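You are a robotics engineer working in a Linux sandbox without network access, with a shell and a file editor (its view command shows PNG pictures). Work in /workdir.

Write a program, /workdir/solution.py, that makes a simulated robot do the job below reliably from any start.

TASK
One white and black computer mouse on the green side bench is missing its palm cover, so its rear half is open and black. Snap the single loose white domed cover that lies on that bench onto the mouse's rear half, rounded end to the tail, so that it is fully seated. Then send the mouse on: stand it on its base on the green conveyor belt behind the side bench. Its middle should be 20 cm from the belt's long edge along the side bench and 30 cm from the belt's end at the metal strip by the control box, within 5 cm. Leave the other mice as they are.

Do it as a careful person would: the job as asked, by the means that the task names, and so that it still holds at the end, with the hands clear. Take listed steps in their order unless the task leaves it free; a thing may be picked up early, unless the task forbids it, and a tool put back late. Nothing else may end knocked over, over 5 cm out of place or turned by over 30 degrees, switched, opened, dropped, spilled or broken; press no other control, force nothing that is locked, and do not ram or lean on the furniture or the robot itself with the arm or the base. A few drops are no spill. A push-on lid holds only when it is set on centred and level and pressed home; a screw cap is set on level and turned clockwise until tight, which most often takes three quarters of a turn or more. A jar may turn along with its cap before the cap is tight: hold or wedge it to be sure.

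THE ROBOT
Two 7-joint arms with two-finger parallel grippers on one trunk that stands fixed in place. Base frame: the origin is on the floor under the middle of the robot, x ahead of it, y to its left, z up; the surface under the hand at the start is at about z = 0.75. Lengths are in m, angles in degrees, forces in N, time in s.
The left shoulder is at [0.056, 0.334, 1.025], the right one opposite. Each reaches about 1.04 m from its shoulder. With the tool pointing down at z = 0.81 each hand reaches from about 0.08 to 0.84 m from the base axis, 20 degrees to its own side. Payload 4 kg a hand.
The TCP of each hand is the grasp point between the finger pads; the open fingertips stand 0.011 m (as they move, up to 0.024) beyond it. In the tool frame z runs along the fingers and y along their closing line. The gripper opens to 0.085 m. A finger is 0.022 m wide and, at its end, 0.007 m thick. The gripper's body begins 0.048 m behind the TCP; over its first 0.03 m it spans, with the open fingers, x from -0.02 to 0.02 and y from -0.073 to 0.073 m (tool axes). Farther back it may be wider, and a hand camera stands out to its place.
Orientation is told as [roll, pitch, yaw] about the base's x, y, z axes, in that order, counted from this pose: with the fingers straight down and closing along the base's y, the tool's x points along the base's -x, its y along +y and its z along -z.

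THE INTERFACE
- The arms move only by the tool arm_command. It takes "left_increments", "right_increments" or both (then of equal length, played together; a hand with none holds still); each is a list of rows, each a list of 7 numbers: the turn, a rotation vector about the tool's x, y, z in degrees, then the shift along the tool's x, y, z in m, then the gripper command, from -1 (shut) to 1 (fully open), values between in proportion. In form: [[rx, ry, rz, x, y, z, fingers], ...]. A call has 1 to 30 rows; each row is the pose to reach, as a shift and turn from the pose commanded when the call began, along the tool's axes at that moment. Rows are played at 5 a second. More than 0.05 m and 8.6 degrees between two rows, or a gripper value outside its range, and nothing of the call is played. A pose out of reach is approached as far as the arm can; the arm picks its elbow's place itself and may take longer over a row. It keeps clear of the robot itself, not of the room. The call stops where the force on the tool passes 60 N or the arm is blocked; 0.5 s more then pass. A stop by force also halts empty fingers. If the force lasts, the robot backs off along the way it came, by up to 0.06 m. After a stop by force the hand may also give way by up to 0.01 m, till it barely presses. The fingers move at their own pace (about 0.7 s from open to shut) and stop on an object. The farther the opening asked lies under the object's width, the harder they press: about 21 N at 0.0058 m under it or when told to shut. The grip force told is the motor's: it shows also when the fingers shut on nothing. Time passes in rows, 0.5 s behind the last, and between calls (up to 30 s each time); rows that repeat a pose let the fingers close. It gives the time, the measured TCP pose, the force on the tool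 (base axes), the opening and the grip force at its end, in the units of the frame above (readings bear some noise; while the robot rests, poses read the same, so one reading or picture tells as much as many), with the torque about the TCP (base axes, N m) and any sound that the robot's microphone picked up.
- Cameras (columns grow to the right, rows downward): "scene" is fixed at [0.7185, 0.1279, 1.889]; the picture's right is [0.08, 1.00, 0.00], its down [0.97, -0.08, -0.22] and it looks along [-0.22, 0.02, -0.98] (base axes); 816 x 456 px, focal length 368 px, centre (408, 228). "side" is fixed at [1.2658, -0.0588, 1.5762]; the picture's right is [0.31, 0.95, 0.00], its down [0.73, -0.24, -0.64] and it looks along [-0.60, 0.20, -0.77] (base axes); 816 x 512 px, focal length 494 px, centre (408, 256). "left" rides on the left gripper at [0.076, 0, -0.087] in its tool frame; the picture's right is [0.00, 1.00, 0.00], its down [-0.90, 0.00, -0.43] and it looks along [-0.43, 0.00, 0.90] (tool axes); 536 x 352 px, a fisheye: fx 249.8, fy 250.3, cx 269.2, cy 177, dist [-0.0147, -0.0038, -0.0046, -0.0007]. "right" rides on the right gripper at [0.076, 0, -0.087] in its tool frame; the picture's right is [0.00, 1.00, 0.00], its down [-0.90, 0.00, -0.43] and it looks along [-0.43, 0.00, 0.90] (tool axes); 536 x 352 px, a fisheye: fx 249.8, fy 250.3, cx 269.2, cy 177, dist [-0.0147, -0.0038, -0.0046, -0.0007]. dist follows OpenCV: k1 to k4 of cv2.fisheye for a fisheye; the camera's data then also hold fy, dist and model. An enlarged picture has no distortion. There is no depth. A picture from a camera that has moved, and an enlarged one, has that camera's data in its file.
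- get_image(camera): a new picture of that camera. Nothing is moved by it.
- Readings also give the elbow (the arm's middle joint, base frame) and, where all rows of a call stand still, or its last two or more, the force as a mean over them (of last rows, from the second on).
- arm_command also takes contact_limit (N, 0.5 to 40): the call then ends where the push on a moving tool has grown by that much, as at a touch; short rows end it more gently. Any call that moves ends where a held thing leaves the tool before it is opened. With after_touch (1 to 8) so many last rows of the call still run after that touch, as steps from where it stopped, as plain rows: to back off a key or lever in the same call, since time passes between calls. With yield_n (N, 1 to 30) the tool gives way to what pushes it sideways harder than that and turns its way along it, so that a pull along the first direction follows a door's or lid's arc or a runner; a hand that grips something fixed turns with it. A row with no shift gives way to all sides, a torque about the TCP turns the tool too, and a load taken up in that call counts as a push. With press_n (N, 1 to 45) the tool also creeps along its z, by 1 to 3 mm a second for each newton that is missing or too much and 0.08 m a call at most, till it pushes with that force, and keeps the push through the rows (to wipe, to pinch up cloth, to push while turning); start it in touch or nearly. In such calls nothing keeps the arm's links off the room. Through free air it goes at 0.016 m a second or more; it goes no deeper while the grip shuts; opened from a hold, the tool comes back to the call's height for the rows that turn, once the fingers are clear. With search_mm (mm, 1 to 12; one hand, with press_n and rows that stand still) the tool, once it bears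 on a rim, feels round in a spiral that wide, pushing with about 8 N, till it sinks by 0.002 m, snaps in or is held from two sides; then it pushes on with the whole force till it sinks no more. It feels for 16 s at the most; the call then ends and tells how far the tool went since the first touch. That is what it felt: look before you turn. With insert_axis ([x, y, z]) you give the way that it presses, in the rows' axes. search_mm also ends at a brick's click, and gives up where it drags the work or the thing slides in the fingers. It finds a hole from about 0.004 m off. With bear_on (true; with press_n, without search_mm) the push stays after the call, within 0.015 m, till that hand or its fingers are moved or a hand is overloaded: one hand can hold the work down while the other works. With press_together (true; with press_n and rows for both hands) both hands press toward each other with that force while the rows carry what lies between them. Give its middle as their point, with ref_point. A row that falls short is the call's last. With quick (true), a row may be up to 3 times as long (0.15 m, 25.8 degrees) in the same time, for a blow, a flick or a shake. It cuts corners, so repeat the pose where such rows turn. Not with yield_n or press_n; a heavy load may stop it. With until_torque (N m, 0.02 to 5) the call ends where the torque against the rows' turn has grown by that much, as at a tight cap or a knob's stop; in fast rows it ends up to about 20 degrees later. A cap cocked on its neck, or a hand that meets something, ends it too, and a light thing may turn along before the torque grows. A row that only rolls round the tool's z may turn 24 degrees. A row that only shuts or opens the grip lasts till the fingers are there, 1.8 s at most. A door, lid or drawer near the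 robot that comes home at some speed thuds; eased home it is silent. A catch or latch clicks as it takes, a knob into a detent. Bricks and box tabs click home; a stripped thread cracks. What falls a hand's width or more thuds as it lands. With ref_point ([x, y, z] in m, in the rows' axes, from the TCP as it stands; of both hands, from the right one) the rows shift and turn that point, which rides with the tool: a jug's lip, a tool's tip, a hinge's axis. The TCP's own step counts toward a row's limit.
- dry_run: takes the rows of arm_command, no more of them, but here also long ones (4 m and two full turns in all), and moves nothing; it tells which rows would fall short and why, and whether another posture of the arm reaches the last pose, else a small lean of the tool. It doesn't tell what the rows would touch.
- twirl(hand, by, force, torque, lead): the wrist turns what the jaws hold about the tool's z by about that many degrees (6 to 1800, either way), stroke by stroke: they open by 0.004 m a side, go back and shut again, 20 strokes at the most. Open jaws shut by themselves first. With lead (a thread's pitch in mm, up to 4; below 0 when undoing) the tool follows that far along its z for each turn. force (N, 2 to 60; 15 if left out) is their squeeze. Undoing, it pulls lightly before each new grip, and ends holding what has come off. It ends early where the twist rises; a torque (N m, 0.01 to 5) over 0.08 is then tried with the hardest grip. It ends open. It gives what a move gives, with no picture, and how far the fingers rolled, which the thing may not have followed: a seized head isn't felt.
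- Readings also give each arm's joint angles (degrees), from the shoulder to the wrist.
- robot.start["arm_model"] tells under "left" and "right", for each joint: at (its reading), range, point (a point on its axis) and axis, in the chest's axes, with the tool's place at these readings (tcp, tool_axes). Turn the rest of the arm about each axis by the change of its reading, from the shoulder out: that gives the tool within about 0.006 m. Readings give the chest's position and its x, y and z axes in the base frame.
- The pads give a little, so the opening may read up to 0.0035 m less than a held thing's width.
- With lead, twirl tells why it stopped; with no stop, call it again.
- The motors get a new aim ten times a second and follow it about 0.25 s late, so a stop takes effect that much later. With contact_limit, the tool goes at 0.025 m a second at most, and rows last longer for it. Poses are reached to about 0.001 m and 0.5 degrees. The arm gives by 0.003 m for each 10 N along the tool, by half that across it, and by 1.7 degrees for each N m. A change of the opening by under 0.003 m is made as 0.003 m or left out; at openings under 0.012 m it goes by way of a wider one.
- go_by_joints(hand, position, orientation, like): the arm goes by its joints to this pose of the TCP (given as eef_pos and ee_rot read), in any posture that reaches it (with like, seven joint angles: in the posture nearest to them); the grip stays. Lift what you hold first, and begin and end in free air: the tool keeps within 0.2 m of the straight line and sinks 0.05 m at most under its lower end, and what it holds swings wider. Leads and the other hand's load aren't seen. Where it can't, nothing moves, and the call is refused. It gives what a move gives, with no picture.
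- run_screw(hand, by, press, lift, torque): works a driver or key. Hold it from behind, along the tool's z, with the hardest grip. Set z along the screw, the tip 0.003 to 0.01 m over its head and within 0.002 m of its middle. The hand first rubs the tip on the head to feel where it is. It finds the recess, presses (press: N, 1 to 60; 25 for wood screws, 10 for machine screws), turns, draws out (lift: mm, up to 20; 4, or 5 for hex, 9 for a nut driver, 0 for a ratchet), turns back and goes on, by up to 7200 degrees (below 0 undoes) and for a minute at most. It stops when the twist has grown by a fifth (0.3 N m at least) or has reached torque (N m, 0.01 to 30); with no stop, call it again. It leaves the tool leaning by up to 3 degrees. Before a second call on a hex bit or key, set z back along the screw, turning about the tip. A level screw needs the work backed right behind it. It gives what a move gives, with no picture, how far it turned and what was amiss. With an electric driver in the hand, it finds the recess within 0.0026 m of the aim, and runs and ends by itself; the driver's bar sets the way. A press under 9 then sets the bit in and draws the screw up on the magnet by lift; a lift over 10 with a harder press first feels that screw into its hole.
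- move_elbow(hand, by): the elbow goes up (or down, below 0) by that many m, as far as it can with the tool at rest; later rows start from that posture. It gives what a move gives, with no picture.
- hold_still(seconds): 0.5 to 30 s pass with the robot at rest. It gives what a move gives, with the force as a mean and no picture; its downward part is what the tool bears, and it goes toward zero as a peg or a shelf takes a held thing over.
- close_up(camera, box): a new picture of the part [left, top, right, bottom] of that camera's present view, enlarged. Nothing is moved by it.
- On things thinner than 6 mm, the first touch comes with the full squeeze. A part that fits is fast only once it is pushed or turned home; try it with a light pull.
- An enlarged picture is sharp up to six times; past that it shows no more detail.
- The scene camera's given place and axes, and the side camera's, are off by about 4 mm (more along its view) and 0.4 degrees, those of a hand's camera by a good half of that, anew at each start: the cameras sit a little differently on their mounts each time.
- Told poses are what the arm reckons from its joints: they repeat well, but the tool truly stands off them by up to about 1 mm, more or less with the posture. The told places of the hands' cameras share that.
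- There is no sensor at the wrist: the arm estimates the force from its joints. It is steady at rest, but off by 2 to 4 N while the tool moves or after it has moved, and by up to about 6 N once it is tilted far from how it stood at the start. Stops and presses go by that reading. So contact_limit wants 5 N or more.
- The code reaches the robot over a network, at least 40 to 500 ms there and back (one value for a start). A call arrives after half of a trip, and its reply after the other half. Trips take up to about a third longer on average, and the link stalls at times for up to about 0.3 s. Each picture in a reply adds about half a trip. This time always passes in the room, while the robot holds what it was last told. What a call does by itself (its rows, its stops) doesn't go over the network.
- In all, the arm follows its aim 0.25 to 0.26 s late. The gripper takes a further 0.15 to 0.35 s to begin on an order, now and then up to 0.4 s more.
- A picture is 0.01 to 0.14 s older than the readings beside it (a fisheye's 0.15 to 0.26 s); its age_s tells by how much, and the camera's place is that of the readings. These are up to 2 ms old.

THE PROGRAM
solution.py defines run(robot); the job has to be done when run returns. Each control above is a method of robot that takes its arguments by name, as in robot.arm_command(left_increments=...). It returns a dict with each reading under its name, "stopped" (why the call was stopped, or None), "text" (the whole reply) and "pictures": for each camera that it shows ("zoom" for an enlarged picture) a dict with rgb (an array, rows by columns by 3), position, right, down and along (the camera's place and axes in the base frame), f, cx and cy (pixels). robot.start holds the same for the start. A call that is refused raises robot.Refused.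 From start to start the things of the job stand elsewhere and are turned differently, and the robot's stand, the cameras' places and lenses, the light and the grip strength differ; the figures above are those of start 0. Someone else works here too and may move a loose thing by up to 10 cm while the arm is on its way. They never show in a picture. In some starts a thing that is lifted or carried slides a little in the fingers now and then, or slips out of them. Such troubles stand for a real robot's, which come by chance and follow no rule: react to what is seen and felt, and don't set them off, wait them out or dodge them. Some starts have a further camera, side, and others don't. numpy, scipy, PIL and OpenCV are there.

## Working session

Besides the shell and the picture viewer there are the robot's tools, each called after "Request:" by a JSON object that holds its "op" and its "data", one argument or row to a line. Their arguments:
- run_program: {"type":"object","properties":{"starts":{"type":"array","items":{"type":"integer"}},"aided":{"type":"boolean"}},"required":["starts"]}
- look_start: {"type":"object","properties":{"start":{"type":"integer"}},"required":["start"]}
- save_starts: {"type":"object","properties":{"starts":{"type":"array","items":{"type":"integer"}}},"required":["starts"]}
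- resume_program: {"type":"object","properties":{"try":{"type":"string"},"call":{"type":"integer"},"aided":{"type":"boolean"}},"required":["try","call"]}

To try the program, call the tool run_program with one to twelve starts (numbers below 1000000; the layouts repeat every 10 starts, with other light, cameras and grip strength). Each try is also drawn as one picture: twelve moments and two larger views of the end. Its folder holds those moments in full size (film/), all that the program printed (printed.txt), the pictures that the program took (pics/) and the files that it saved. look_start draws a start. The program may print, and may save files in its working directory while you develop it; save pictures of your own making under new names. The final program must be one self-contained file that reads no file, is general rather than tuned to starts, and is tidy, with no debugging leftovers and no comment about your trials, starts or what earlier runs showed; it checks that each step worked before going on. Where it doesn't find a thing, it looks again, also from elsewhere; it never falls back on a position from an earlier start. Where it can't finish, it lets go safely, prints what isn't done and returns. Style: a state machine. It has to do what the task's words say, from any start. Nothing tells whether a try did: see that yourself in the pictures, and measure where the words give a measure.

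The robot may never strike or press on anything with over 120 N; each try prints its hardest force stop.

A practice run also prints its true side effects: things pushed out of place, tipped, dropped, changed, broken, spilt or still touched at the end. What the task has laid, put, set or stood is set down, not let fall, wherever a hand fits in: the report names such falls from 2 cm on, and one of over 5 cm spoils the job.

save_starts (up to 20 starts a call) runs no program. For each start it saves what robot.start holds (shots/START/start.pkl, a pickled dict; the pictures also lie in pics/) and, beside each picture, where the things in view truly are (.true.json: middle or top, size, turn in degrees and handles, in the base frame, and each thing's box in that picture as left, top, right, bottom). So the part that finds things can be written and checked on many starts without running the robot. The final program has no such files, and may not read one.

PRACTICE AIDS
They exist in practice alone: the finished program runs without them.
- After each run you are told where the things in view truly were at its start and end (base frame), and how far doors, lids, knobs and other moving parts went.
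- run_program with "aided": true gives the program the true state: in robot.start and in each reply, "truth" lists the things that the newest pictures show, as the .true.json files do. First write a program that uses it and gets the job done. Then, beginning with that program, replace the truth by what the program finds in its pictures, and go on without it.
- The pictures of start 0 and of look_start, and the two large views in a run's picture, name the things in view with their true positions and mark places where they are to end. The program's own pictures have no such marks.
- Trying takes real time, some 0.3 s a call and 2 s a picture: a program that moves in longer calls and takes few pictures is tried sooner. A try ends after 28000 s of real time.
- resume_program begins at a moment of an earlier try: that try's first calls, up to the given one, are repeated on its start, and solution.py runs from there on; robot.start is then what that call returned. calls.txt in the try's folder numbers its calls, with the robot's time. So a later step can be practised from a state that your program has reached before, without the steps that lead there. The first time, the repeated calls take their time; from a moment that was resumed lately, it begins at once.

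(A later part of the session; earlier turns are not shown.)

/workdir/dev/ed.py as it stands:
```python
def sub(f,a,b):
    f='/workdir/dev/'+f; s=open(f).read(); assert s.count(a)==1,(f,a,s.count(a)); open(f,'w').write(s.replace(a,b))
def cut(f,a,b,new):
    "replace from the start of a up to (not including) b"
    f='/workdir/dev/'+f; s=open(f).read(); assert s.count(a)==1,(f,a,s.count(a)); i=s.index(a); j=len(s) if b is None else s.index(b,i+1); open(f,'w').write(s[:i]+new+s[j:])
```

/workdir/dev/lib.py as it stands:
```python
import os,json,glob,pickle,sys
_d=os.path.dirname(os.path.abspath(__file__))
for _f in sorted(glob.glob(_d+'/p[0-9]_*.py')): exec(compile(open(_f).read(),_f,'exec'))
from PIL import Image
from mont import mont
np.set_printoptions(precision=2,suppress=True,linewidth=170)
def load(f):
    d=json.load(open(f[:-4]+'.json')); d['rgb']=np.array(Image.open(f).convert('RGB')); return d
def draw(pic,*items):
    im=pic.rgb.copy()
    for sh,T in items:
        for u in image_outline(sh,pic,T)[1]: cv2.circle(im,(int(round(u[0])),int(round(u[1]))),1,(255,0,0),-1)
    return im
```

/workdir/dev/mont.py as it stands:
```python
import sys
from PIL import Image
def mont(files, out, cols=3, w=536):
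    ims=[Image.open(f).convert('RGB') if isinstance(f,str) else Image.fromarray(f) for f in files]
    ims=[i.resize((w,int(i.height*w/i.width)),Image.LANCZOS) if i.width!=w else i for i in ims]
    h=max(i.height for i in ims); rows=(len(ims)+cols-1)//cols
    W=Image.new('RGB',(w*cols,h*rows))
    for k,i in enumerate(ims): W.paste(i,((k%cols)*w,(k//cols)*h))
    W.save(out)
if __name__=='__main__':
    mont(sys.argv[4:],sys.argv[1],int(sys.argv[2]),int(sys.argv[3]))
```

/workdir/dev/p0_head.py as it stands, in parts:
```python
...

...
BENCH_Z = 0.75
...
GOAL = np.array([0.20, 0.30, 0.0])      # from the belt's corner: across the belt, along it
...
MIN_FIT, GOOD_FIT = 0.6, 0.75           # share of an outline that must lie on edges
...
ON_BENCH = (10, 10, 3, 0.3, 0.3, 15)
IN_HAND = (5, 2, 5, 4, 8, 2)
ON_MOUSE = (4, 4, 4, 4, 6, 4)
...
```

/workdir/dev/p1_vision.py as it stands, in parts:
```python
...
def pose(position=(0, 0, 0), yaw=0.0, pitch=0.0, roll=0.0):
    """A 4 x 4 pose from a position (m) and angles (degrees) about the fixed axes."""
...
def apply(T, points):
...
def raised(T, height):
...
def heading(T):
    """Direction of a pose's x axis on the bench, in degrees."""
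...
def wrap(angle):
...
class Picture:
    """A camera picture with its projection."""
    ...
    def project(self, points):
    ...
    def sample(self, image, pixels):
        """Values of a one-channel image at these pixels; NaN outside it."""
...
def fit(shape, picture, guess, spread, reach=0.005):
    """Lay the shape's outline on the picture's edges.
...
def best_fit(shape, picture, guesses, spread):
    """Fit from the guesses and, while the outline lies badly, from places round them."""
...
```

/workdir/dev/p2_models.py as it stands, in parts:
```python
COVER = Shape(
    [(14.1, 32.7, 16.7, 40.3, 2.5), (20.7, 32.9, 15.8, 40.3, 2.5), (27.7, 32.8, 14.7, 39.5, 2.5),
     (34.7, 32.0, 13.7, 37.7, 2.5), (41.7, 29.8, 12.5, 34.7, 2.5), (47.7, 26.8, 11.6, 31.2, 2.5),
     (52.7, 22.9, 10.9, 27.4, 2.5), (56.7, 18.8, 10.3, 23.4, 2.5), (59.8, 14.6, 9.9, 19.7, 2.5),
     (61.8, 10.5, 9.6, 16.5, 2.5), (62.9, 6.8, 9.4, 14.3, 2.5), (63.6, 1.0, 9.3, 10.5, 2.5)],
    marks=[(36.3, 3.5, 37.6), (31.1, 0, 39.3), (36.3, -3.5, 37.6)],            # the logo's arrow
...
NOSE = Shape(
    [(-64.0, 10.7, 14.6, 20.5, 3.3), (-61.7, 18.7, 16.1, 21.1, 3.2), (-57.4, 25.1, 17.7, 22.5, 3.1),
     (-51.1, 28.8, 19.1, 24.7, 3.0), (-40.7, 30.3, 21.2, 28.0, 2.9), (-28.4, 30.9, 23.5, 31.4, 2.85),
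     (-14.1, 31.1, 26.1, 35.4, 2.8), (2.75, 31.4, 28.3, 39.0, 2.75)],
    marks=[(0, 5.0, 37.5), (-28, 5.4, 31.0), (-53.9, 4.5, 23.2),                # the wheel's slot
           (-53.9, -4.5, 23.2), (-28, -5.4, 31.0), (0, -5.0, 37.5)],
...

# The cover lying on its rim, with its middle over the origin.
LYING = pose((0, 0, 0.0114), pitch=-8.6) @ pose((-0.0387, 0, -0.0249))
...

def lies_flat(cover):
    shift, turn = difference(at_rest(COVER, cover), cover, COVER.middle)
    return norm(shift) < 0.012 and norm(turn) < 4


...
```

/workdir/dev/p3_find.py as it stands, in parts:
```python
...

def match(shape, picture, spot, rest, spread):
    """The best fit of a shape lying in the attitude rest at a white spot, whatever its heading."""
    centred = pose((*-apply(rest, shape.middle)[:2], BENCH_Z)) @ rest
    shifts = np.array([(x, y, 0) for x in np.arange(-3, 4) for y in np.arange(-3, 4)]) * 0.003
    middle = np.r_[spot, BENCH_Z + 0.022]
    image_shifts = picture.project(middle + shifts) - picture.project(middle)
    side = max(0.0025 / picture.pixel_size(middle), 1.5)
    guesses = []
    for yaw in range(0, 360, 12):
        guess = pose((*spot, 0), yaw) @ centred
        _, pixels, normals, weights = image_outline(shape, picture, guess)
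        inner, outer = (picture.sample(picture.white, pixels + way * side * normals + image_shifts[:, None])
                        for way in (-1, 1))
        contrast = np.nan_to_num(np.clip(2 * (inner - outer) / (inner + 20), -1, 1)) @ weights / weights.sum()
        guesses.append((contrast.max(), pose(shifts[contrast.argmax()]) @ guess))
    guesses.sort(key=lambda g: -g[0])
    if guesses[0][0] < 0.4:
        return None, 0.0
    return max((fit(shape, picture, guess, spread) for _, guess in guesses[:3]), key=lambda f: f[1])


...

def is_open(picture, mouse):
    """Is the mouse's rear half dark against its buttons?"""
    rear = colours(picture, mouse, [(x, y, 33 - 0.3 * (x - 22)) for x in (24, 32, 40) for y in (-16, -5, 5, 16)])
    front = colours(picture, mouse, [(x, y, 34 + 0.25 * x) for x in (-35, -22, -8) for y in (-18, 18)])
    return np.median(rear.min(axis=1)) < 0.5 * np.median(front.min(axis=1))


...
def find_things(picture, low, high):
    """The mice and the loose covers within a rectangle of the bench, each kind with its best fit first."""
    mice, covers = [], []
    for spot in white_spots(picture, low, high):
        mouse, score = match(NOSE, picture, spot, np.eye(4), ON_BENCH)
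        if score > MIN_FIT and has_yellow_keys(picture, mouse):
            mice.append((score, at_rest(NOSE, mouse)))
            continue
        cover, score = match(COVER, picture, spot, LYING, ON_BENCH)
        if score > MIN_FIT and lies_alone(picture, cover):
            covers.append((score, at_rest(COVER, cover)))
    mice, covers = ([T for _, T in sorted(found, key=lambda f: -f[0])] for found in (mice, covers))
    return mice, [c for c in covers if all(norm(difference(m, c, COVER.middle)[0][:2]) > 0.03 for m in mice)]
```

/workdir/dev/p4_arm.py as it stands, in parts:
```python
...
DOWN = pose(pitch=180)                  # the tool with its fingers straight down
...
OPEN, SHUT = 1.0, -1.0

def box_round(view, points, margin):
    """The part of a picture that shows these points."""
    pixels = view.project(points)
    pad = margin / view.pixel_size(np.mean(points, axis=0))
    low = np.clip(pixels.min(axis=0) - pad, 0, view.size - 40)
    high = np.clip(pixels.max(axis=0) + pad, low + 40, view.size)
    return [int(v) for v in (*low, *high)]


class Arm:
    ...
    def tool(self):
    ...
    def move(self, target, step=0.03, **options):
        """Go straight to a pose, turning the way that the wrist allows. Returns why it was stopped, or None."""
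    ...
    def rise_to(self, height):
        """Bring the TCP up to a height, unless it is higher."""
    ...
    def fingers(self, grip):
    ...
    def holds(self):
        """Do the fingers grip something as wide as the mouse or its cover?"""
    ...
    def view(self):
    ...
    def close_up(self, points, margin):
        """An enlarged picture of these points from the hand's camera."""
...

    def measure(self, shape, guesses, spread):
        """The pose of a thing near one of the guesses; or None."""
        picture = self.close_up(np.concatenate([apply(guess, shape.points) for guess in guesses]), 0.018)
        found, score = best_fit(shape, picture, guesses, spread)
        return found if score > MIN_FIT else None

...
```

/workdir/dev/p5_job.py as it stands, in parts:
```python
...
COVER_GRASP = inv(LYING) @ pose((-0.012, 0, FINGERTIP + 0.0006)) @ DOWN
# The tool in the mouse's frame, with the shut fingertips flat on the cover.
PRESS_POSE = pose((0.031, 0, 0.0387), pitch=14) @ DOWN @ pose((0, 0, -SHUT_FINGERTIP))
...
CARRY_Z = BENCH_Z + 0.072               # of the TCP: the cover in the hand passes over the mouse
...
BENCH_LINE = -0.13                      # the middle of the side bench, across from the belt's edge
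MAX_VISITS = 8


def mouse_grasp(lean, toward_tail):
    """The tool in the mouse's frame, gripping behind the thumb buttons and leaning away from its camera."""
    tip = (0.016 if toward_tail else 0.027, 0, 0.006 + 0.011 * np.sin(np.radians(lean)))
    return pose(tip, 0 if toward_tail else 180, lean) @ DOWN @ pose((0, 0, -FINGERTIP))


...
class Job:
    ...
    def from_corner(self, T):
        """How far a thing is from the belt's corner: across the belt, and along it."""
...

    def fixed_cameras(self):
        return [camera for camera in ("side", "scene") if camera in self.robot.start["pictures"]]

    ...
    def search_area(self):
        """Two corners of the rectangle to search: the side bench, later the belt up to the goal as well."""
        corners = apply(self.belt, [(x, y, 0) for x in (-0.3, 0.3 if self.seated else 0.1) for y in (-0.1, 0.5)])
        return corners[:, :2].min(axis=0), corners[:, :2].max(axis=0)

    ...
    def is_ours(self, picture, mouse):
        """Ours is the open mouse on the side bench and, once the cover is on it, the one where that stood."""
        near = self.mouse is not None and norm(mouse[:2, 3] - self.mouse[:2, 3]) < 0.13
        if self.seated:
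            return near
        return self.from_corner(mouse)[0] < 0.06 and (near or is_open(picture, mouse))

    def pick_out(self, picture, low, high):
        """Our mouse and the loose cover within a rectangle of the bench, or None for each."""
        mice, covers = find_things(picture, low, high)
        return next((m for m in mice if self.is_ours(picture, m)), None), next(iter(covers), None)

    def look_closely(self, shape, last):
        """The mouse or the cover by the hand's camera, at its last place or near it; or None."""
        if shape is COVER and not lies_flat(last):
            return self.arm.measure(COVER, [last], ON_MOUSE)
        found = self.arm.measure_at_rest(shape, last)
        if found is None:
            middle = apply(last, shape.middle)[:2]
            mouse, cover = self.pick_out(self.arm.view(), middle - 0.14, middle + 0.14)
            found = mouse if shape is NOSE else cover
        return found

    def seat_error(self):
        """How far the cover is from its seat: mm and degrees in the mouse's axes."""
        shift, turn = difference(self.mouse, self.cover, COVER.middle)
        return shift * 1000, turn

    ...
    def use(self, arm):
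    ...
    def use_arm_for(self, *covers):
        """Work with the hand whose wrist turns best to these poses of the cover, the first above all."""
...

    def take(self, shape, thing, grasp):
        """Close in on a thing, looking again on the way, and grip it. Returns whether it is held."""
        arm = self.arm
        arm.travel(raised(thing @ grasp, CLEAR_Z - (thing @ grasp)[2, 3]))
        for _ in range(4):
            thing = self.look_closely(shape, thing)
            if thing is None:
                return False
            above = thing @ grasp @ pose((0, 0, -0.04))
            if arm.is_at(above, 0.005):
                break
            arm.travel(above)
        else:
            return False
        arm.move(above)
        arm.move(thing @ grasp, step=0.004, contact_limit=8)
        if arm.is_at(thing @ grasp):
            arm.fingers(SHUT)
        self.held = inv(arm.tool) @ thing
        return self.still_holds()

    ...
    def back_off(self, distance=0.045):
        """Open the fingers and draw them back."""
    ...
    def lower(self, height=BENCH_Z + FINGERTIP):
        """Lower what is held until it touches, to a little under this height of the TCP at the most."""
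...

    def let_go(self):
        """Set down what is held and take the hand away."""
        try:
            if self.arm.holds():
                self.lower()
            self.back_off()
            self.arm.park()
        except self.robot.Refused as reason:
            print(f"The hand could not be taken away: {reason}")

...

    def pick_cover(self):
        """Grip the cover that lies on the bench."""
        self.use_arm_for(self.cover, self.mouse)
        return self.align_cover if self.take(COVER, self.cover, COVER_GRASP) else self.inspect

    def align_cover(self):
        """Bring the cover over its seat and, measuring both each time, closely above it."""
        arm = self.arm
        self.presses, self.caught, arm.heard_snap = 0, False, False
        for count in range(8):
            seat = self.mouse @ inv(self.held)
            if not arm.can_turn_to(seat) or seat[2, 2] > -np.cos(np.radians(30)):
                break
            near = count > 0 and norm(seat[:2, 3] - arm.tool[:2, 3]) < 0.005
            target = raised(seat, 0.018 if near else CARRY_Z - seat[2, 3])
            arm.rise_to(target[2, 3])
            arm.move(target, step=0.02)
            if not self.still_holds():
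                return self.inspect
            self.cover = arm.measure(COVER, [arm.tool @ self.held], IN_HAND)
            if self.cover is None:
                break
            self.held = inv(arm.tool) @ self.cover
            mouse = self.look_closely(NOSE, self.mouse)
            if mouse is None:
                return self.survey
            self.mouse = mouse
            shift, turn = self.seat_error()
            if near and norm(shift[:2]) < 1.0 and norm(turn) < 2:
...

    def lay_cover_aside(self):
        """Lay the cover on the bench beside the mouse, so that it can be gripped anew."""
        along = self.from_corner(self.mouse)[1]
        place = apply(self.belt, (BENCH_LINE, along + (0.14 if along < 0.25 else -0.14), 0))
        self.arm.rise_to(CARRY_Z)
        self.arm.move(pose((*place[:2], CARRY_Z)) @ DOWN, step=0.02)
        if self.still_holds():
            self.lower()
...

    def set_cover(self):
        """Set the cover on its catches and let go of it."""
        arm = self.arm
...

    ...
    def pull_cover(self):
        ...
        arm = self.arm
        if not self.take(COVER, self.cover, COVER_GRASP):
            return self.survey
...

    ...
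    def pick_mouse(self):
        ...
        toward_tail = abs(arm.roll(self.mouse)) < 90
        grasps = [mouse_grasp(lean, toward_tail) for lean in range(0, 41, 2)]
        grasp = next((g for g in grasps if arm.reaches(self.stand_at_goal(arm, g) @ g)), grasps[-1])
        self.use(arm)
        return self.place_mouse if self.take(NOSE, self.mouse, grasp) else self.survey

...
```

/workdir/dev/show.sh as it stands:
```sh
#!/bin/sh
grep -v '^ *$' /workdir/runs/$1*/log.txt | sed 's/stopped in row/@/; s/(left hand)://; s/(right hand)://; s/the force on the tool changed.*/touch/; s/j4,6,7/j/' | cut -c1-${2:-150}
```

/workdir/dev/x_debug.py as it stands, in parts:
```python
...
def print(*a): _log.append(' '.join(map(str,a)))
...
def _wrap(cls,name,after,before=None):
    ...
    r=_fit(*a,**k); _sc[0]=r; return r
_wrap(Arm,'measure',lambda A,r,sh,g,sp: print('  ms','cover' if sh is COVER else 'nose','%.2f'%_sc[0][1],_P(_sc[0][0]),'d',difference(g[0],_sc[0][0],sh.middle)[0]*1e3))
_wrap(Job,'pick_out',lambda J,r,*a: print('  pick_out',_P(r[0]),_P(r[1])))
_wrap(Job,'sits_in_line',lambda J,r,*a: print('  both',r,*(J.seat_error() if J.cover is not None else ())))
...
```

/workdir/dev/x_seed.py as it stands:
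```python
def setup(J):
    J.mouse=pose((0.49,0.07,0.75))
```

```bash
cd /workdir/dev; cat > /tmp/e5.py <<'E'
import sys; sys.path.insert(0,'/workdir/dev')
from ed import *
f='p2_models.py'
cut(f,'# The cover lying on its rim','def lies_flat','''# The cover with its middle over the origin: lying on its rim, and on its dome.
LYING = pose((0, 0, 0.0114), pitch=-8.6) @ pose((-0.0387, 0, -0.0249))
UPTURNED = pose((0.0254, 0, 0.0487), pitch=156)


def is_upturned(T):
    return T[2, 2] < 0


def at_rest(shape, T):
    """The pose of the mouse or the cover resting on the bench, with the place and the heading of T."""
    rest = np.eye(4) if shape is NOSE else UPTURNED if is_upturned(T) else LYING
    return pose((*(T @ inv(rest))[:2, 3], BENCH_Z), heading(T)) @ rest


''')
sub(f,'return norm(shift) < 0.012 and norm(turn) < 4','return is_upturned(cover) or (norm(shift) < 0.012 and norm(turn) < 4)')
f='p3_find.py'
sub(f,'''        cover, score = match(COVER, picture, spot, LYING, ON_BENCH)
''','''        cover, score = match(COVER, picture, spot, LYING)
        upturned, other_score = match(COVER, picture, spot, UPTURNED)
        if other_score - 0.08 > score:
            cover, score = upturned, other_score - 0.08
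''')
sub(f,'match(NOSE, picture, spot, np.eye(4), ON_BENCH)','match(NOSE, picture, spot, np.eye(4))')
sub(f,'def match(shape, picture, spot, rest, spread):','def match(shape, picture, spot, rest):')
sub(f,'fit(shape, picture, guess, spread) for _, guess','fit(shape, picture, guess, ON_BENCH) for _, guess')
f='p5_job.py'
sub(f,"# The tool in the mouse's frame, with the shut","UPTURNED_GRASP = inv(UPTURNED) @ pose((0.010, 0, 0.026), yaw=180) @ DOWN\n# The tool in the mouse's frame, with the shut")
sub(f,'''        return self.from_corner(mouse)[0] < 0.06 and (near or is_open(picture, mouse))
''','''        return self.is_on_bench(mouse) and (near or is_open(picture, mouse))
''')
sub(f,'''    def fixed_cameras(self):''','''    def is_on_bench(self, T):
        """Is the thing on the side bench, or no farther on the belt than its edge?"""
        return self.from_corner(T)[0] < 0.06

    def fixed_cameras(self):''')
sub(f,"next(iter(covers), None)","next(filter(self.is_on_bench, covers), None)")
sub(f,'''    def let_go(self):''','''    def put_aside(self, yaw):
        """Set the cover down on the bench, well clear of the mouse, and open the fingers."""
        place = apply(self.belt, (BENCH_LINE, self.from_corner(self.mouse)[1] - 0.2, 0))
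        self.arm.rise_to(CARRY_Z)
        self.arm.move(pose((*place[:2], CARRY_Z), yaw) @ DOWN, step=0.02)
        if self.arm.holds():
            self.lower()
        self.arm.fingers(OPEN)

    def let_go(self):''')
cut(f,'    def pick_cover','    def align_cover','''    def pick_cover(self):
        """Grip the cover that lies on the bench."""
        if is_upturned(self.cover):
            return self.turn_cover_over
        self.use_arm_for(self.cover, self.mouse)
        return self.align_cover if self.take(COVER, self.cover, COVER_GRASP) else self.inspect

    def turn_cover_over(self):
        """Grip the upturned cover with the hand leaning one way, and lay it down leaning the other."""
        arm = self.arms[1]
        self.use(arm)
        if not self.take(COVER, self.cover, UPTURNED_GRASP):
            return self.inspect
        self.put_aside(heading(self.belt) - 70)
        upright = arm.tool
        arm.move(upright @ pose(pitch=45), contact_limit=8)
        arm.fingers(SHUT)
        arm.rise_to(BENCH_Z + 0.06)
        arm.move(raised(upright, BENCH_Z + 0.06 - upright[2, 3]) @ pose(pitch=-70))
        if arm.holds():
            self.lower(BENCH_Z + 0.037)
        self.back_off()
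        arm.move(raised(upright, 0.1))
        return self.survey

''')
cut(f,'    def lay_cover_aside','    def set_cover','''    def lay_cover_aside(self):
        """Lay the cover on the bench, turned so that either hand can grip it anew."""
        self.put_aside(heading(self.belt))
        self.back_off()
        return self.survey

''')
E
python3 /tmp/e5.py; cat > t_find.py <<'E'
from lib import *
import time
from multiprocessing import Pool
def truth(i):
    T={}
    for j in range(i%10,59,10):
        for f in glob.glob(f'../shots/{j}/pics/*.true.json'):
            for o in json.load(open(f))['things']:
                p=o.get('centre',o.get('top'))
                if o['name']=='conveyor belt' or p[0]<0.6: T[o['name']]=(np.array(p),o.get('yaw'))
    return T
def check(pic,T):
    b=T['conveyor belt'][0]-[.25,.4,0]; out=''
    mice,cov=find_things(pic,b[:2]+[-.3,-.1],b[:2]+[.1,.5])
    for P in mice:
        if P[0,3]-b[0]>.06: continue
        e=norm(P[:2,3]-T['finished mouse'][0][:2])*1e3; a=wrap(heading(P)-90-T['finished mouse'][1])
        out+=('m' if e<20 and abs(a)<12 else f'M!({e:.0f},{a:.0f})')+('' if is_open(pic,P) else '(closed)')
    for P in cov:
        if P[0,3]-b[0]>.06: continue
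        e=norm(apply(P,COVER.middle)[:2]-T['white palm cover'][0][:2])*1e3; a=wrap(heading(P))
        out+=('c' if e<20 and abs(a)<12 and not is_upturned(P) else f'C!({e:.0f},{a:.0f},{int(is_upturned(P))})')
    return out or '-'
def one(i):
    s=pickle.load(open(f'../shots/{i}/start.pkl','rb')); T=truth(i)
    return f'{i}:'+'/'.join(check(Picture(s['pictures'][c]),T) for c in ('scene','side','left','right') if c in s['pictures'])
def two(d):
    i=int(d.split('start')[1]); T=truth(i); fs=sorted(glob.glob(d+'/pics/*zoom.png'))[:2]
    return f'{i}:'+'/'.join(check(Picture(load(f)),T) for f in fs)
if __name__=='__main__':
    with Pool(2) as p:
        print('  '.join(p.map(one,range(59))))
        print('  '.join(p.map(two,sorted(glob.glob('../runs/01[49]_*')))))
E
time python3 t_find.py; ./mk.sh x_debug.py x_seed.py
```

```text
0:mcC!(192,167,0)/mc/mc/mc  1:m/mc/mc/mc  2:mcC!(230,-91,0)C!(85,0,0)/mc/mc/mc  3:mc/m/mc/mc  4:mc/mc/mc/mc  5:cC!(227,-91,0)/mcC!(293,-65,0)/mc/mc  6:mc/mc/mc/mc  7:mc/mc/mc/mc  8:mcC!(226,-92,0)/mcC!(226,-93,0)/c/mc  9:mc/mc/mc/mc  10:mc/mc/mc/mc  11:mc/mc/mc/mc  12:mc/mc/mc/c  13:mc/mc/mc/mc  14:mcC!(221,-91,0)/mc/mc/mc  15:mcC!(227,-91,0)/mc/mc/mc  16:mcC!(229,-90,0)/mc/mc/mc  17:mcC!(228,-93,0)/mc/mc/mc  18:mcC!(230,-91,0)/mc/c/mc  19:mcC!(235,-91,0)/mc/mc/mc  20:mc/mcC!(227,-95,0)/mc/mc  21:mcC!(231,-91,0)/mc/mc/mc  22:mcC!(218,-90,0)/mc/mmc/mc  23:mcC!(233,-90,0)/mc/mc/mc  24:mc/m/mc/mc  25:mcC!(225,-94,0)C!(287,-141,1)/mc/mc/mc  26:mc/mc/mc/mc  27:mcC!(229,-91,0)/mc/mc/mc  28:mc/mc/mc/mc  29:mcC!(230,-91,0)/mc/mc/mc  30:mcC!(223,-92,0)/mc/mc/mc  31:mcC!(227,-92,0)/mmc/mc/mc  32:mcC!(211,-90,0)/mc/mc/mc  33:mcC!(211,-91,0)/mc/mc/mc  34:mc/mc/mC!(12,171,1)/mc  35:mc/mc/mc/mc  36:mc/mc/mc/mc  37:mcC!(235,-91,0)/mc/mc/mc  38:mc/mc/c/mc  39:mcC!(223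,-92,0)/mc/mc/mc  40:mC!(242,-90,0)/mc/mc/mc  41:mcC!(233,-90,0)/mM!(32,179)(closed)M!(28,-180)(closed)c/mc/mc  42:mc/mc/mmc/mc  43:mc/mc/c/mc  44:mc/mc/mc/mc  45:mC!(226,-92,0)C!(5,118,0)C!(213,177,0)/mc/mc/mc  46:mc/M!(22,-1)c/mc/mc  47:mc/mc/mc/mc  48:mc/mc/mc/mc  49:mcC!(218,-91,0)/mc/mC!(11,171,1)/mc  50:mcC!(227,-91,0)/mc/mc/mc  51:mcC!(287,-142,1)C!(229,-93,0)/mmc/mc/mc  52:mcC!(220,-90,0)/m/mc/mc  53:mc/mC!(12,114,0)/c/mc  54:mcC!(230,-91,0)/mc/mc/mc  55:mcC!(127,-6,0)C!(175,180,1)/mmc/mc/mc  56:mc/mc/mc/mc  57:mc/mcC!(224,-93,0)/mc/mc  58:mc/mc/c/mc
101:mc/c  102:mc/c  103:mc/c  104:mc/c  105:mc/c  106:mc/c  107:mc/c  108:mc/c  109:mc/c  110:mc/c  111:mmc/c  112:mc/c  201:mc/c  202:mc/c  203:mc/c  204:mc/c  205:mc/c  206:mc/c  207:mc/c  208:mc/c  209:mc/c  210:mc/c
real	2m1.966s
user	3m44.055s
sys	0m0.512s
```

Request:
{"op": "resume_program", "data": {
  "try": "018_start24",
  "call": 20
}}

```text
start 24: the program ran to its end; ended at 322 s after 162 calls; force stops 0; side effects: none; picture: runs/026_start24/film.png
truly, at the start (base frame, m): finished mouse middle [0.506, 0.143, 0.769], turned -125.0 degrees; conveyor belt top [0.83, 0.25, 0.753], turned -90.0 degrees; white palm cover middle [0.44, -0.03, 0.762], turned -90.0 degrees; bag of light guides middle [0.455, 0.5, 0.798], turned -90.0 degrees; right mouse button middle [0.495, 0.173, 0.777], turned to -0.0 degrees (shut 0.0, open 1.0); left mouse button middle [0.658, -0.024, 0.78], turned to -0.0 degrees (shut 0.0, open 1.0); yellow speed button middle [0.499, 0.148, 0.784], slid to -0.0 (shut 0.0, open 0.001); scroll wheel middle [0.478, 0.162, 0.774], turned to -0.0 degrees (shut 0.0, open 360.0); yellow thumb button middle [0.479, 0.124, 0.772], slid to -0.0 (shut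 0.0, open 0.001); scroll wheel middle [0.655, -0.004, 0.777], turned to -0.0 degrees (shut 0.0, open 360.0); yellow speed button middle [0.679, -0.011, 0.787], slid to -0.0 (shut 0.0, open 0.001); left mouse button middle [0.474, 0.143, 0.777], turned to -0.0 degrees (shut 0.0, open 1.0); right mouse button middle [0.668, 0.011, 0.78], turned to -0.0 degrees (shut 0.0, open 1.0); frosted light guide middle [0.615, -0.215, 0.757], turned -81.0 degrees; finished mouse middle [0.688, -0.013, 0.772], turned -105.0 degrees; frosted light guide middle [0.63, -0.238, 0.759], turned 0.0 degrees
truly, at the end (base frame, m): finished mouse middle [0.506, 0.143, 0.769], turned -125.0 degrees; conveyor belt top [0.83, 0.25, 0.753], turned -90.0 degrees; bag of light guides middle [0.455, 0.5, 0.798], turned -90.0 degrees; left mouse button middle [0.653, 0.545, 0.78], turned to -0.0 degrees (shut 0.0, open 1.0); scroll wheel middle [0.649, 0.564, 0.777], turned to -0.0 degrees (shut 0.0, open 360.0); yellow speed button middle [0.673, 0.56, 0.787], slid to -0.0 (shut 0.0, open 0.001); right mouse button middle [0.66, 0.581, 0.78], turned to -0.0 degrees (shut 0.0, open 1.0); frosted light guide middle [0.693, 0.556, 0.781], turned -101.0 degrees; loose-covered mouse middle [0.682, 0.558, 0.772], turned -101.0 degrees; left mouse button middle [0.654, 0.639, 0.78], turned to -0.0 degrees (shut 0.0, open 1.0); white palm cover middle [0.72, 0.551, 0.777], turned -101.0 degrees; scroll wheel middle [0.65, 0.659, 0.777], turned to -0.0 degrees (shut 0.0, open 360.0); yellow speed button middle [0.674, 0.653, 0.787], slid to -0.0 (shut 0.0, open 0.001); frosted light guide middle [0.655, -0.264, 0.77], turned -180.0 degrees; frosted light guide middle [0.656, -0.268, 0.761], turned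 -111.0 degrees; frosted light guide middle [0.67, -0.275, 0.762], turned -8.0 degrees
truly, parts that move: right mouse button turns from 0 (shut) to 1 (open) degrees: -0 at the start, -0 to -0 on the way, -0 at the end; left mouse button turns from 0 (shut) to 1 (open) degrees: -0 at the start, -0 to -0 on the way, -0 at the end; yellow speed button slides from 0 (shut) to 1 (open) mm: -0 at the start, -0 to -0 on the way, -0 at the end; scroll wheel turns from 0 (shut) to 360 (open) degrees: -0 at the start, -0 to -0 on the way, -0 at the end; yellow thumb button slides from 0 (shut) to 1 (open) mm: -0 at the start, -0 to -0 on the way, -0 at the end; scroll wheel turns from 0 (shut) to 360 (open) degrees: -0 at the start, -0 to -0 on the way, -0 at the end; left mouse button turns from 0 (shut) to 1 (open) degrees: -0 at the start, -0 to -0 on the way, -0 at the end; right mouse button turns from 0 (shut) to 1 (open) degrees: -0 at the start, -0 to -0 on the way, -0 at the end
Not done: the cover is not seated and the mouse is not in its place on the belt (the step 'survey' keeps failing).
locate_belt survey pickC turnC_over inspect seekC survey pickC turnC_over survey inspect seekC survey inspect seekC survey inspect seekC survey inspect seekC survey inspect seekC survey inspect seekC
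```

```bash
cd /workdir; dev/show.sh 026 200 | sed -n '/ST survey/,$p' | awk '/ST survey/{n++} n<4' | grep -v 'mv . t[0-9]* [0-9]* \[[0-9. -]* 95[0-9]\.\|mv l' | cut -c1-190 | head -52
```

```text
ST survey
  pick_out [514.2 145.5 750.0|0.0 0.0 -34.5] [482.3 17.2 798.7|180.0 24.0 6.4]
ST pick_cover
ST turn_cover_over
  mv r t49 14 [496.0 19.0 877.8|-0.3 -0.0 6.6] F [-1.4  0.9 -0.3] g85.0/0 j 25 45 -27 75 21 64 133 roll 117   
  mv r t50 2 [498.2 18.8 880.3|-0.2 0.0 6.5] F [ 0.   0.9 -0.3] g85.0/0 j 24 45 -27 75 21 65 133 roll 118   
  ms cover 0.68 [478.8 13.0 791.8|179.7 24.2 9.1] d [-0.9  2.8  8. ]
  mv r t52 5 [493.2 16.0 816.2|0.1 0.5 9.1] F [-0.5  0.9  0.4] g85.0/0 j 24 50 -26 80 24 56 134 roll 120   
  ms cover 0.59 [480.1 12.3 796.0|-180.0 24.0 10.5] d [2.3 0.1 1.9]
  pick_out [509.1 139.7 750.0|0.0 0.0 -34.7] -
ST inspect
  mv r t55 6 [492.9 15.7 879.8|0.2 0.5 9.1] F [-1.4 -0.1  0.6] g85.0/0 j 23 45 -28 76 22 64 135 roll 120   
  mv r t57 8 [537.3 129.7 879.4|-0.1 8.5 -34.7] F [ 0.2  0.5 -1.1] g85.0/0 j 34 61 -21 39 10 83 99 roll 71   
  mv r t59 4 [538.0 129.2 828.5|-0.1 8.5 -34.7] F [ 0.1  0.8 -0.4] g85.0/0 j 34 64 -20 43 10 76 100 roll 71   
  ms nose 0.87 [507.8 139.1 749.5|-0.2 0.2 -34.7] d [-1.7 -8.7 -0.4]
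  ms cover 0.46 [506.0 139.8 750.5|-1.2 -5.2 -34.8] d [-4.4 -0.1  4.1]
  both False
ST seek_cover
  ms cover 0.57 [509.4 141.6 747.6|9.3 -6.7 -33.6] d [-3.2 -0.4  1.8]
ST survey
  mv r t64 5 [537.6 129.4 879.7|0.1 8.4 -34.2] F [0.7 0.8 0.1] g85.0/0 j 34 61 -21 39 10 83 100 roll 72   
  mv r t68 17 [479.6 -455.5 1024.5|0.2 0.1 -55.9] F [-0.8  0.6 -0.4] g85.0/0 j -25 20 -12 87 4 74 137 roll 110   
  mv r t70 2 [480.7 -454.6 1024.0|-0.3 0.1 -56.3] F [-0.7  0.1  0.6] g85.0/0 j -25 20 -12 87 4 74 136 roll 110   
  pick_out [514.1 145.3 750.0|0.0 0.0 -34.6] [482.2 17.2 798.7|180.0 24.0 6.2]
ST pick_cover
ST turn_cover_over
  mv r t74 14 [496.2 19.1 879.8|-0.2 0.1 6.6] F [-0.8  0.5  0.3] g85.0/0 j 24 45 -28 75 22 65 133 roll 117   
  ms cover 0.67 [479.0 12.8 798.6|179.8 24.2 9.2] d [-3.4  2.8  1.7]
  mv r t76 5 [495.3 15.1 815.4|0.1 0.2 8.8] F [1.2 0.9 1. ] g85.0/0 j 24 50 -27 80 24 56 133 roll 120   
  ms cover 0.63 [479.9 12.7 796.6|179.8 24.0 10.2] d [ 1.8 -0.2  1.5]
  mv r t77 2 [494.9 15.0 817.2|0.0 -0.4 10.3] F [-0.2  0.3 -0.2] g85.0/0 j 24 50 -27 80 25 56 134 roll 121   
  mv r t80 12 [494.9 15.7 775.4|-0.4 0.3 10.7] F [ 0.3 -0.5  0.6] g85.0/0 j 24 54 -26 81 27 52 133 roll 122 c  
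  mv r t82 2 [494.8 15.6 775.3|-0.4 0.3 10.7] F [ 0.3 -0.7  0.7] g65.5/38 j 24 54 -26 81 27 52 133 roll 122   
  mv r t84 5 [494.8 15.4 822.2|-0.4 0.3 10.7] F [-0.7  0.1  0. ] g65.5/38 j 24 50 -28 79 25 58 134 roll 122   
  mv r t87 13 [458.1 -54.3 822.1|0.0 -0.1 -70.0] F [ 0.3  1.6 -0.1] g65.5/38 j 30 39 -7 96 6 45 70 roll 45   
  mv r t90 11 [457.6 -54.4 775.2|0.0 -0.1 -70.0] F [-0.9  1.4  2.3] g65.5/38 j 30 44 -7 98 8 39 69 roll 45 c  
  mv r t91 18 [457.5 -54.4 775.2|0.0 -0.1 -70.0] F [-1.7  1.1  1.7] g65.5/38 j 30 44 -7 98 8 39 69 roll 45 c @ 5  touch
  mv r t93 2 [457.5 -54.4 775.2|0.0 -0.1 -70.0] F [-1.4  1.3  1.2] g85.0/0 j 30 44 -7 98 8 39 69 roll 45   
  mv r t95 8 [458.7 -54.4 775.1|0.3 45.0 -70.1] F [ 2.1  1.  -0.8] g85.0/0 j -18 64 -44 99 -8 36 109 roll 44 c  
  mv r t97 2 [458.5 -54.2 774.9|0.2 45.0 -70.2] F [ 2.3  1.1 -1. ] g65.9/38 j -18 64 -44 99 -8 36 109 roll 44   
  mv r t98 4 [457.5 -54.3 810.1|0.3 45.0 -70.1] F [ 1.9  0.4 -2.6] g65.9/39 j -19 60 -46 100 -9 38 107 roll 44   
  mv r t103 18 [458.0 -53.9 810.1|-0.2 -69.9 -69.7] F [-2.5  2.8  3.1] g65.9/38 j 68 74 16 62 35 95 39 roll 45   
  mv r t104 5 [458.0 -54.7 803.8|-0.1 -69.6 -69.7] F [-2.4  2.8  4.9] g65.9/38 j 68 75 15 62 34 94 39 roll 45 c @ 4  touch
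  mv r t106 25 [458.5 -54.7 803.0|-0.2 -69.2 -69.3] F [-3.8  1.6  5.7] g65.9/38 j 68 75 15 62 35 94 39 roll 45 c @ 6  touch
  mv r t107 2 [458.0 -54.4 804.0|-0.3 -69.6 -69.4] F [-3.2  1.   7.6] g85.0/0 j 68 75 15 62 34 95 39 roll 45   
  mv r t109 6 [443.5 -14.1 817.2|-0.5 -70.2 -69.4] F [-2.6  3.3  2.7] g85.0/0 j 70 77 15 52 34 103 42 roll 40   
  mv r t112 12 [457.2 -54.8 875.4|0.0 -0.2 -70.0] F [-0.9  1.1  0.5] g85.0/0 j 28 34 -10 93 7 53 69 roll 45   
ST survey
  mv r t113 2 [457.9 -54.4 880.3|0.0 -0.2 -70.0] F [-1.2  1.2  1. ] g85.0/0 j 28 34 -10 93 7 54 69 roll 45   
  mv r t116 12 [480.9 -456.5 1024.7|-0.1 -0.0 -56.2] F [-1.   0.3  1.4] g85.0/0 j -22 19 -7 87 2 74 138 roll 110   
  pick_out [514.1 145.4 750.0|0.0 0.0 -34.6] -
  pick_out - -
```

View /workdir/runs/026_start24/film.png

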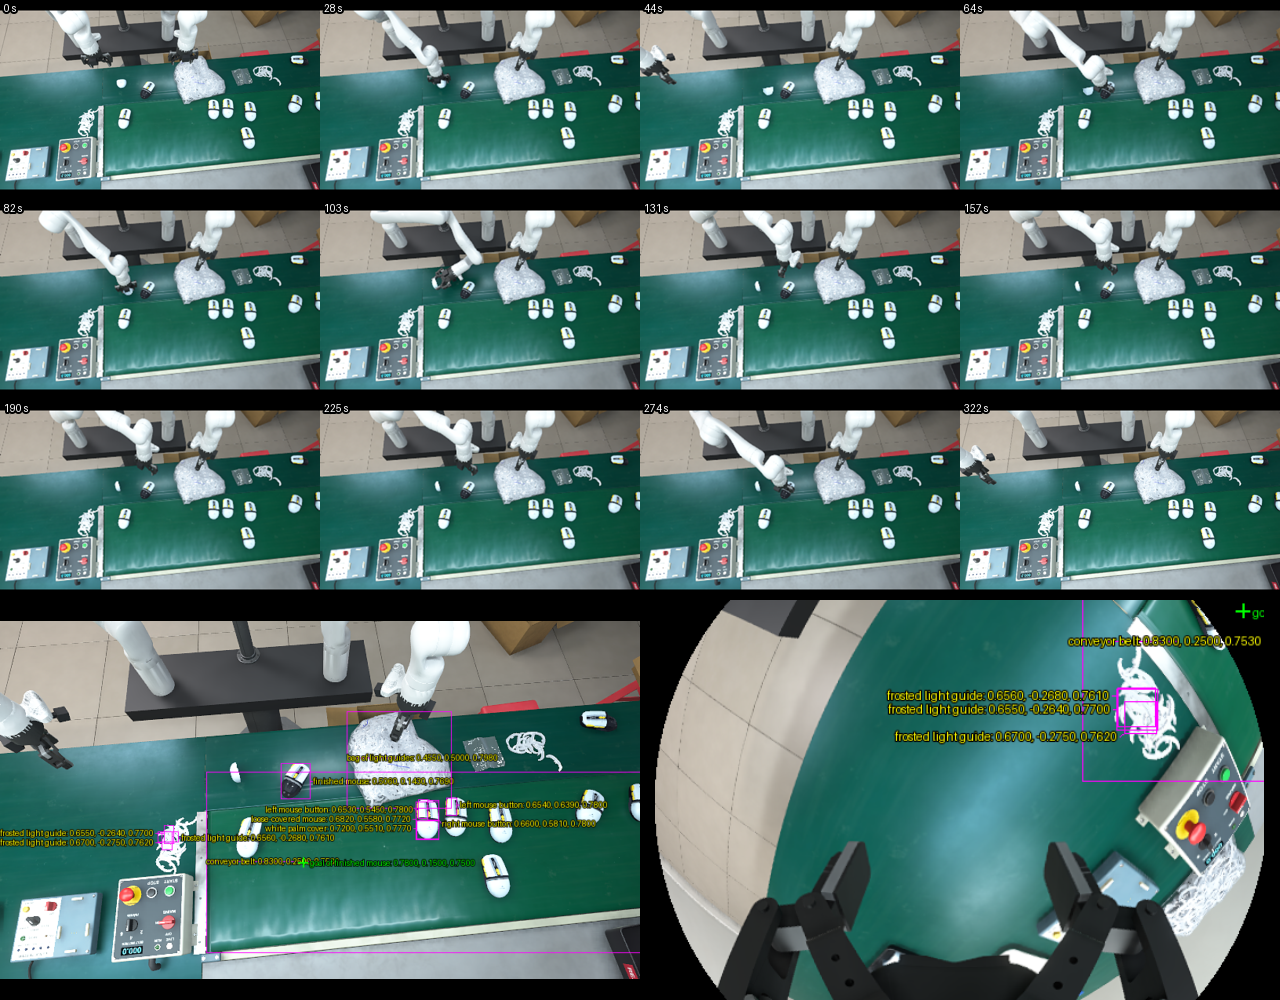

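```bash
cd /workdir; ls runs/026_start24/pics/*zoom.png | head -8 | xargs -n1 basename | tr '\n' ' '; cat > /tmp/t3.py <<'E'
import sys,time; sys.path.insert(0,'/workdir/dev')
from lib import *
fs=sorted(glob.glob('/workdir/runs/026_start24/pics/*zoom.png'))
g=pose((.4799,.0127,.7966),10.2,24,180); ims=[]
for f in fs[1:3]:
    pic=Picture(load(f))
    for sp in (ON_BENCH,(10,10,3,8,8,15)):
        r,s=best_fit(COVER,pic,[g],sp); print(f[-12:],'%.2f'%s,Rotation.from_matrix(r[:3,:3]).as_euler('xyz',degrees=True))
        ims.append(draw(pic,(COVER,r)))
mont(ims,'/tmp/m.png',4,340)
E
python3 /tmp/t3.py
```

```text
034_zoom.png 038_zoom.png 040_zoom.png 046_zoom.png 047_zoom.png 048_zoom.png 054_zoom.png 056_zoom.png 038_zoom.png 0.69 [179.75  24.08   9.06]
038_zoom.png 0.93 [174.53  24.12   6.46]
040_zoom.png 0.60 [179.67  23.98  11.65]
040_zoom.png 0.86 [174.3   23.85   6.38]
```

View /tmp/m.png

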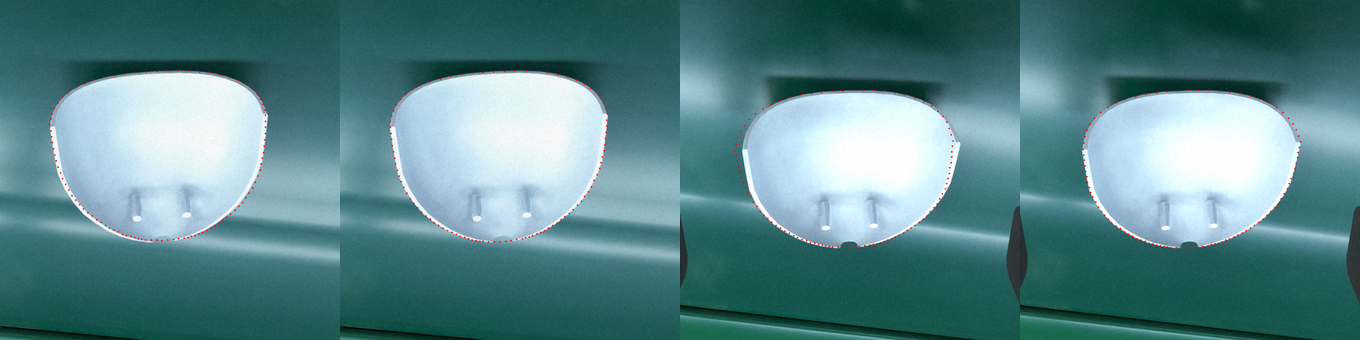

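```bash
cd /workdir/dev; cat > /tmp/e6.py <<'E'
import sys; sys.path.insert(0,'/workdir/dev')
from ed import *
sub('p0_head.py','IN_HAND =','ON_DOME = (10, 10, 3, 6, 6, 15)\nIN_HAND =')
sub('p2_models.py','return is_upturned(cover) or (norm(shift) < 0.012 and norm(turn) < 4)','return is_upturned(cover) or norm(shift) < 0.012 and norm(turn) < 4')
f='p3_find.py'
sub(f,'''def is_open(picture, mouse):''','''def is_white(picture, shape, T):
    return np.nanmedian(picture.sample(picture.white, picture.project(apply(T, shape.points)))) > 80


def is_open(picture, mouse):''')
f='p4_arm.py'
cut(f,'    def measure(self',None,'''    def measure(self, shape, guesses, spread, enough=MIN_FIT):
        """The pose of a thing near one of the guesses; or None."""
        picture = self.close_up(np.concatenate([apply(guess, shape.points) for guess in guesses]), 0.018)
        found, score = best_fit(shape, picture, guesses, spread)
        return found if score > enough and is_white(picture, shape, found) else None

    def measure_at_rest(self, shape, guess):
        """The same for a thing that rests on the bench, whose known height corrects the camera's place."""
        spread, enough = (ON_DOME, GOOD_FIT) if is_upturned(guess) else (ON_BENCH, MIN_FIT)
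        found = self.measure(shape, [at_rest(shape, guess)], spread, enough)
        if found is None:
            return None
        error = found[2, 3] - at_rest(shape, found)[2, 3]
        self.camera_mount -= error * self.tool[2, :3]
        return raised(found, -error)
''')
f='p5_job.py'
sub(f,'''        return self.is_on_bench(mouse) and (near or is_open(picture, mouse))
''','''        return self.from_corner(mouse)[0] < OVERHANG and (near or is_open(picture, mouse))
''')
cut(f,'    def is_on_bench','    def fixed_cameras','')
sub(f,"next(filter(self.is_on_bench, covers), None)","next(iter(covers), None)")
sub(f,"        corners = apply(self.belt, [(x, y, 0) for x in (-0.3, 0.3 if self.seated else 0.1) for y in (-0.1, 0.5)])",
"        across = (-0.3, GOAL[0] + 0.1 if self.seated else OVERHANG)\n        corners = apply(self.belt, [(x, y, 0) for x in across for y in (-0.1, 0.5)])")
sub(f,"MAX_VISITS = 8","OVERHANG = 0.06                         # how far a thing on the bench may reach over that edge\nMAX_VISITS = 8")
cut(f,'    def look_closely','    def seat_error','''    def look_round(self, T):
        """Our mouse and the loose cover near this pose, by the hand's whole view."""
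        return self.pick_out(self.arm.view(), T[:2, 3] - 0.16, T[:2, 3] + 0.16)

    def see_mouse(self):
        """Bring the mouse's pose up to date by the hand's camera. Returns it, or None."""
        found = self.arm.measure_at_rest(NOSE, self.mouse)
        if found is None:
            found, _ = self.look_round(self.mouse)
        if found is not None:
            self.mouse = found
        return found

    def see_cover(self):
        """The same for the cover, on the bench or on the mouse."""
        if lies_flat(self.cover):
            found = self.arm.measure_at_rest(COVER, self.cover)
        else:
            found = self.arm.measure(COVER, [self.cover], ON_MOUSE)
        if found is None:
            _, found = self.look_round(self.cover @ pose(COVER.middle))
        if found is not None:
            self.cover = found
        return found

''')
sub(f,'''    def take(self, shape, thing, grasp):
        """Close in on a thing, looking again on the way, and grip it. Returns whether it is held."""''','''    def take(self, thing, see, grasp):
        """Close in on a thing, seeing it anew on the way, and grip it. Returns whether it is held."""''')
sub(f,'''            thing = self.look_closely(shape, thing)
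            if thing is None:
                return False
''','''            thing = see()
            if thing is None or lean(thing @ grasp) > 50:
                return False
''')
sub(f,"seat[2, 2] > -np.cos(np.radians(30))","lean(seat) > 30")
sub(f,"def mouse_grasp(lean, toward_tail)","def mouse_grasp(angle, toward_tail)")
sub(f,"np.radians(lean)))","np.radians(angle)))")
sub(f,"else 180, lean) @","else 180, angle) @")
sub(f,"mouse_grasp(lean, toward_tail) for lean in","mouse_grasp(angle, toward_tail) for angle in")
sub('p4_arm.py','def box_round','''def lean(tool):
    """How far the fingers are from pointing straight down, in degrees."""
    return np.degrees(np.arccos(np.clip(-tool[2, 2], -1, 1)))


def box_round''')
cut(f,'    def pick_cover','        self.put_aside(heading(self.belt) - 70)','''    def pick_cover(self):
        """Grip the cover that lies on the bench."""
        upturned = is_upturned(self.cover)
        if upturned:
            self.use(self.arms[1])      # only the right hand has room to turn it over
        else:
            self.use_arm_for(self.cover, self.mouse)
        if self.take(self.cover, self.see_cover, UPTURNED_GRASP if upturned else COVER_GRASP):
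            return self.turn_cover_over if upturned else self.align_cover
        return self.inspect if is_upturned(self.cover) == upturned else self.pick_cover

    def turn_cover_over(self):
        """Grip the upturned cover anew with the hand leaning one way, and lay it down leaning the other."""
        arm = self.arm
''')
sub(f,"pose(pitch=45)","pose(pitch=-45)"); sub(f,"pose(pitch=-70)","pose(pitch=70)")
sub(f,'''            mouse = self.look_closely(NOSE, self.mouse)
            if mouse is None:
                return self.survey
            self.mouse = mouse
''','''            if self.see_mouse() is None:
                return self.survey
''')
sub(f,"if not self.take(COVER, self.cover, COVER_GRASP):","if not self.take(self.cover, self.see_cover, COVER_GRASP):")
sub(f,"self.take(NOSE, self.mouse, grasp)","self.take(self.mouse, self.see_mouse, grasp)")
sub(f,'''        mouse = self.look_closely(NOSE, self.mouse)
        if mouse is None:
            return self.survey
        self.mouse = mouse
        if norm(mouse[:2, 3]''','''        if self.see_mouse() is None:
            return self.survey
        if norm(self.mouse[:2, 3]''')
f='x_debug.py'
sub(f,"lambda A,r,sh,g,sp:","lambda A,r,sh,g,*sp:")
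sub(f,"_wrap(Job,'pick_out'","_iw=is_white\ndef is_white(p,sh,T):\n    print('  white %.0f'%np.nanmedian(p.sample(p.white,p.project(apply(T,sh.points))))); return _iw(p,sh,T)\n_wrap(Job,'pick_out'")
E
python3 /tmp/e6.py; ./mk.sh x_debug.py x_seed.py
```

```text
(no output)
```

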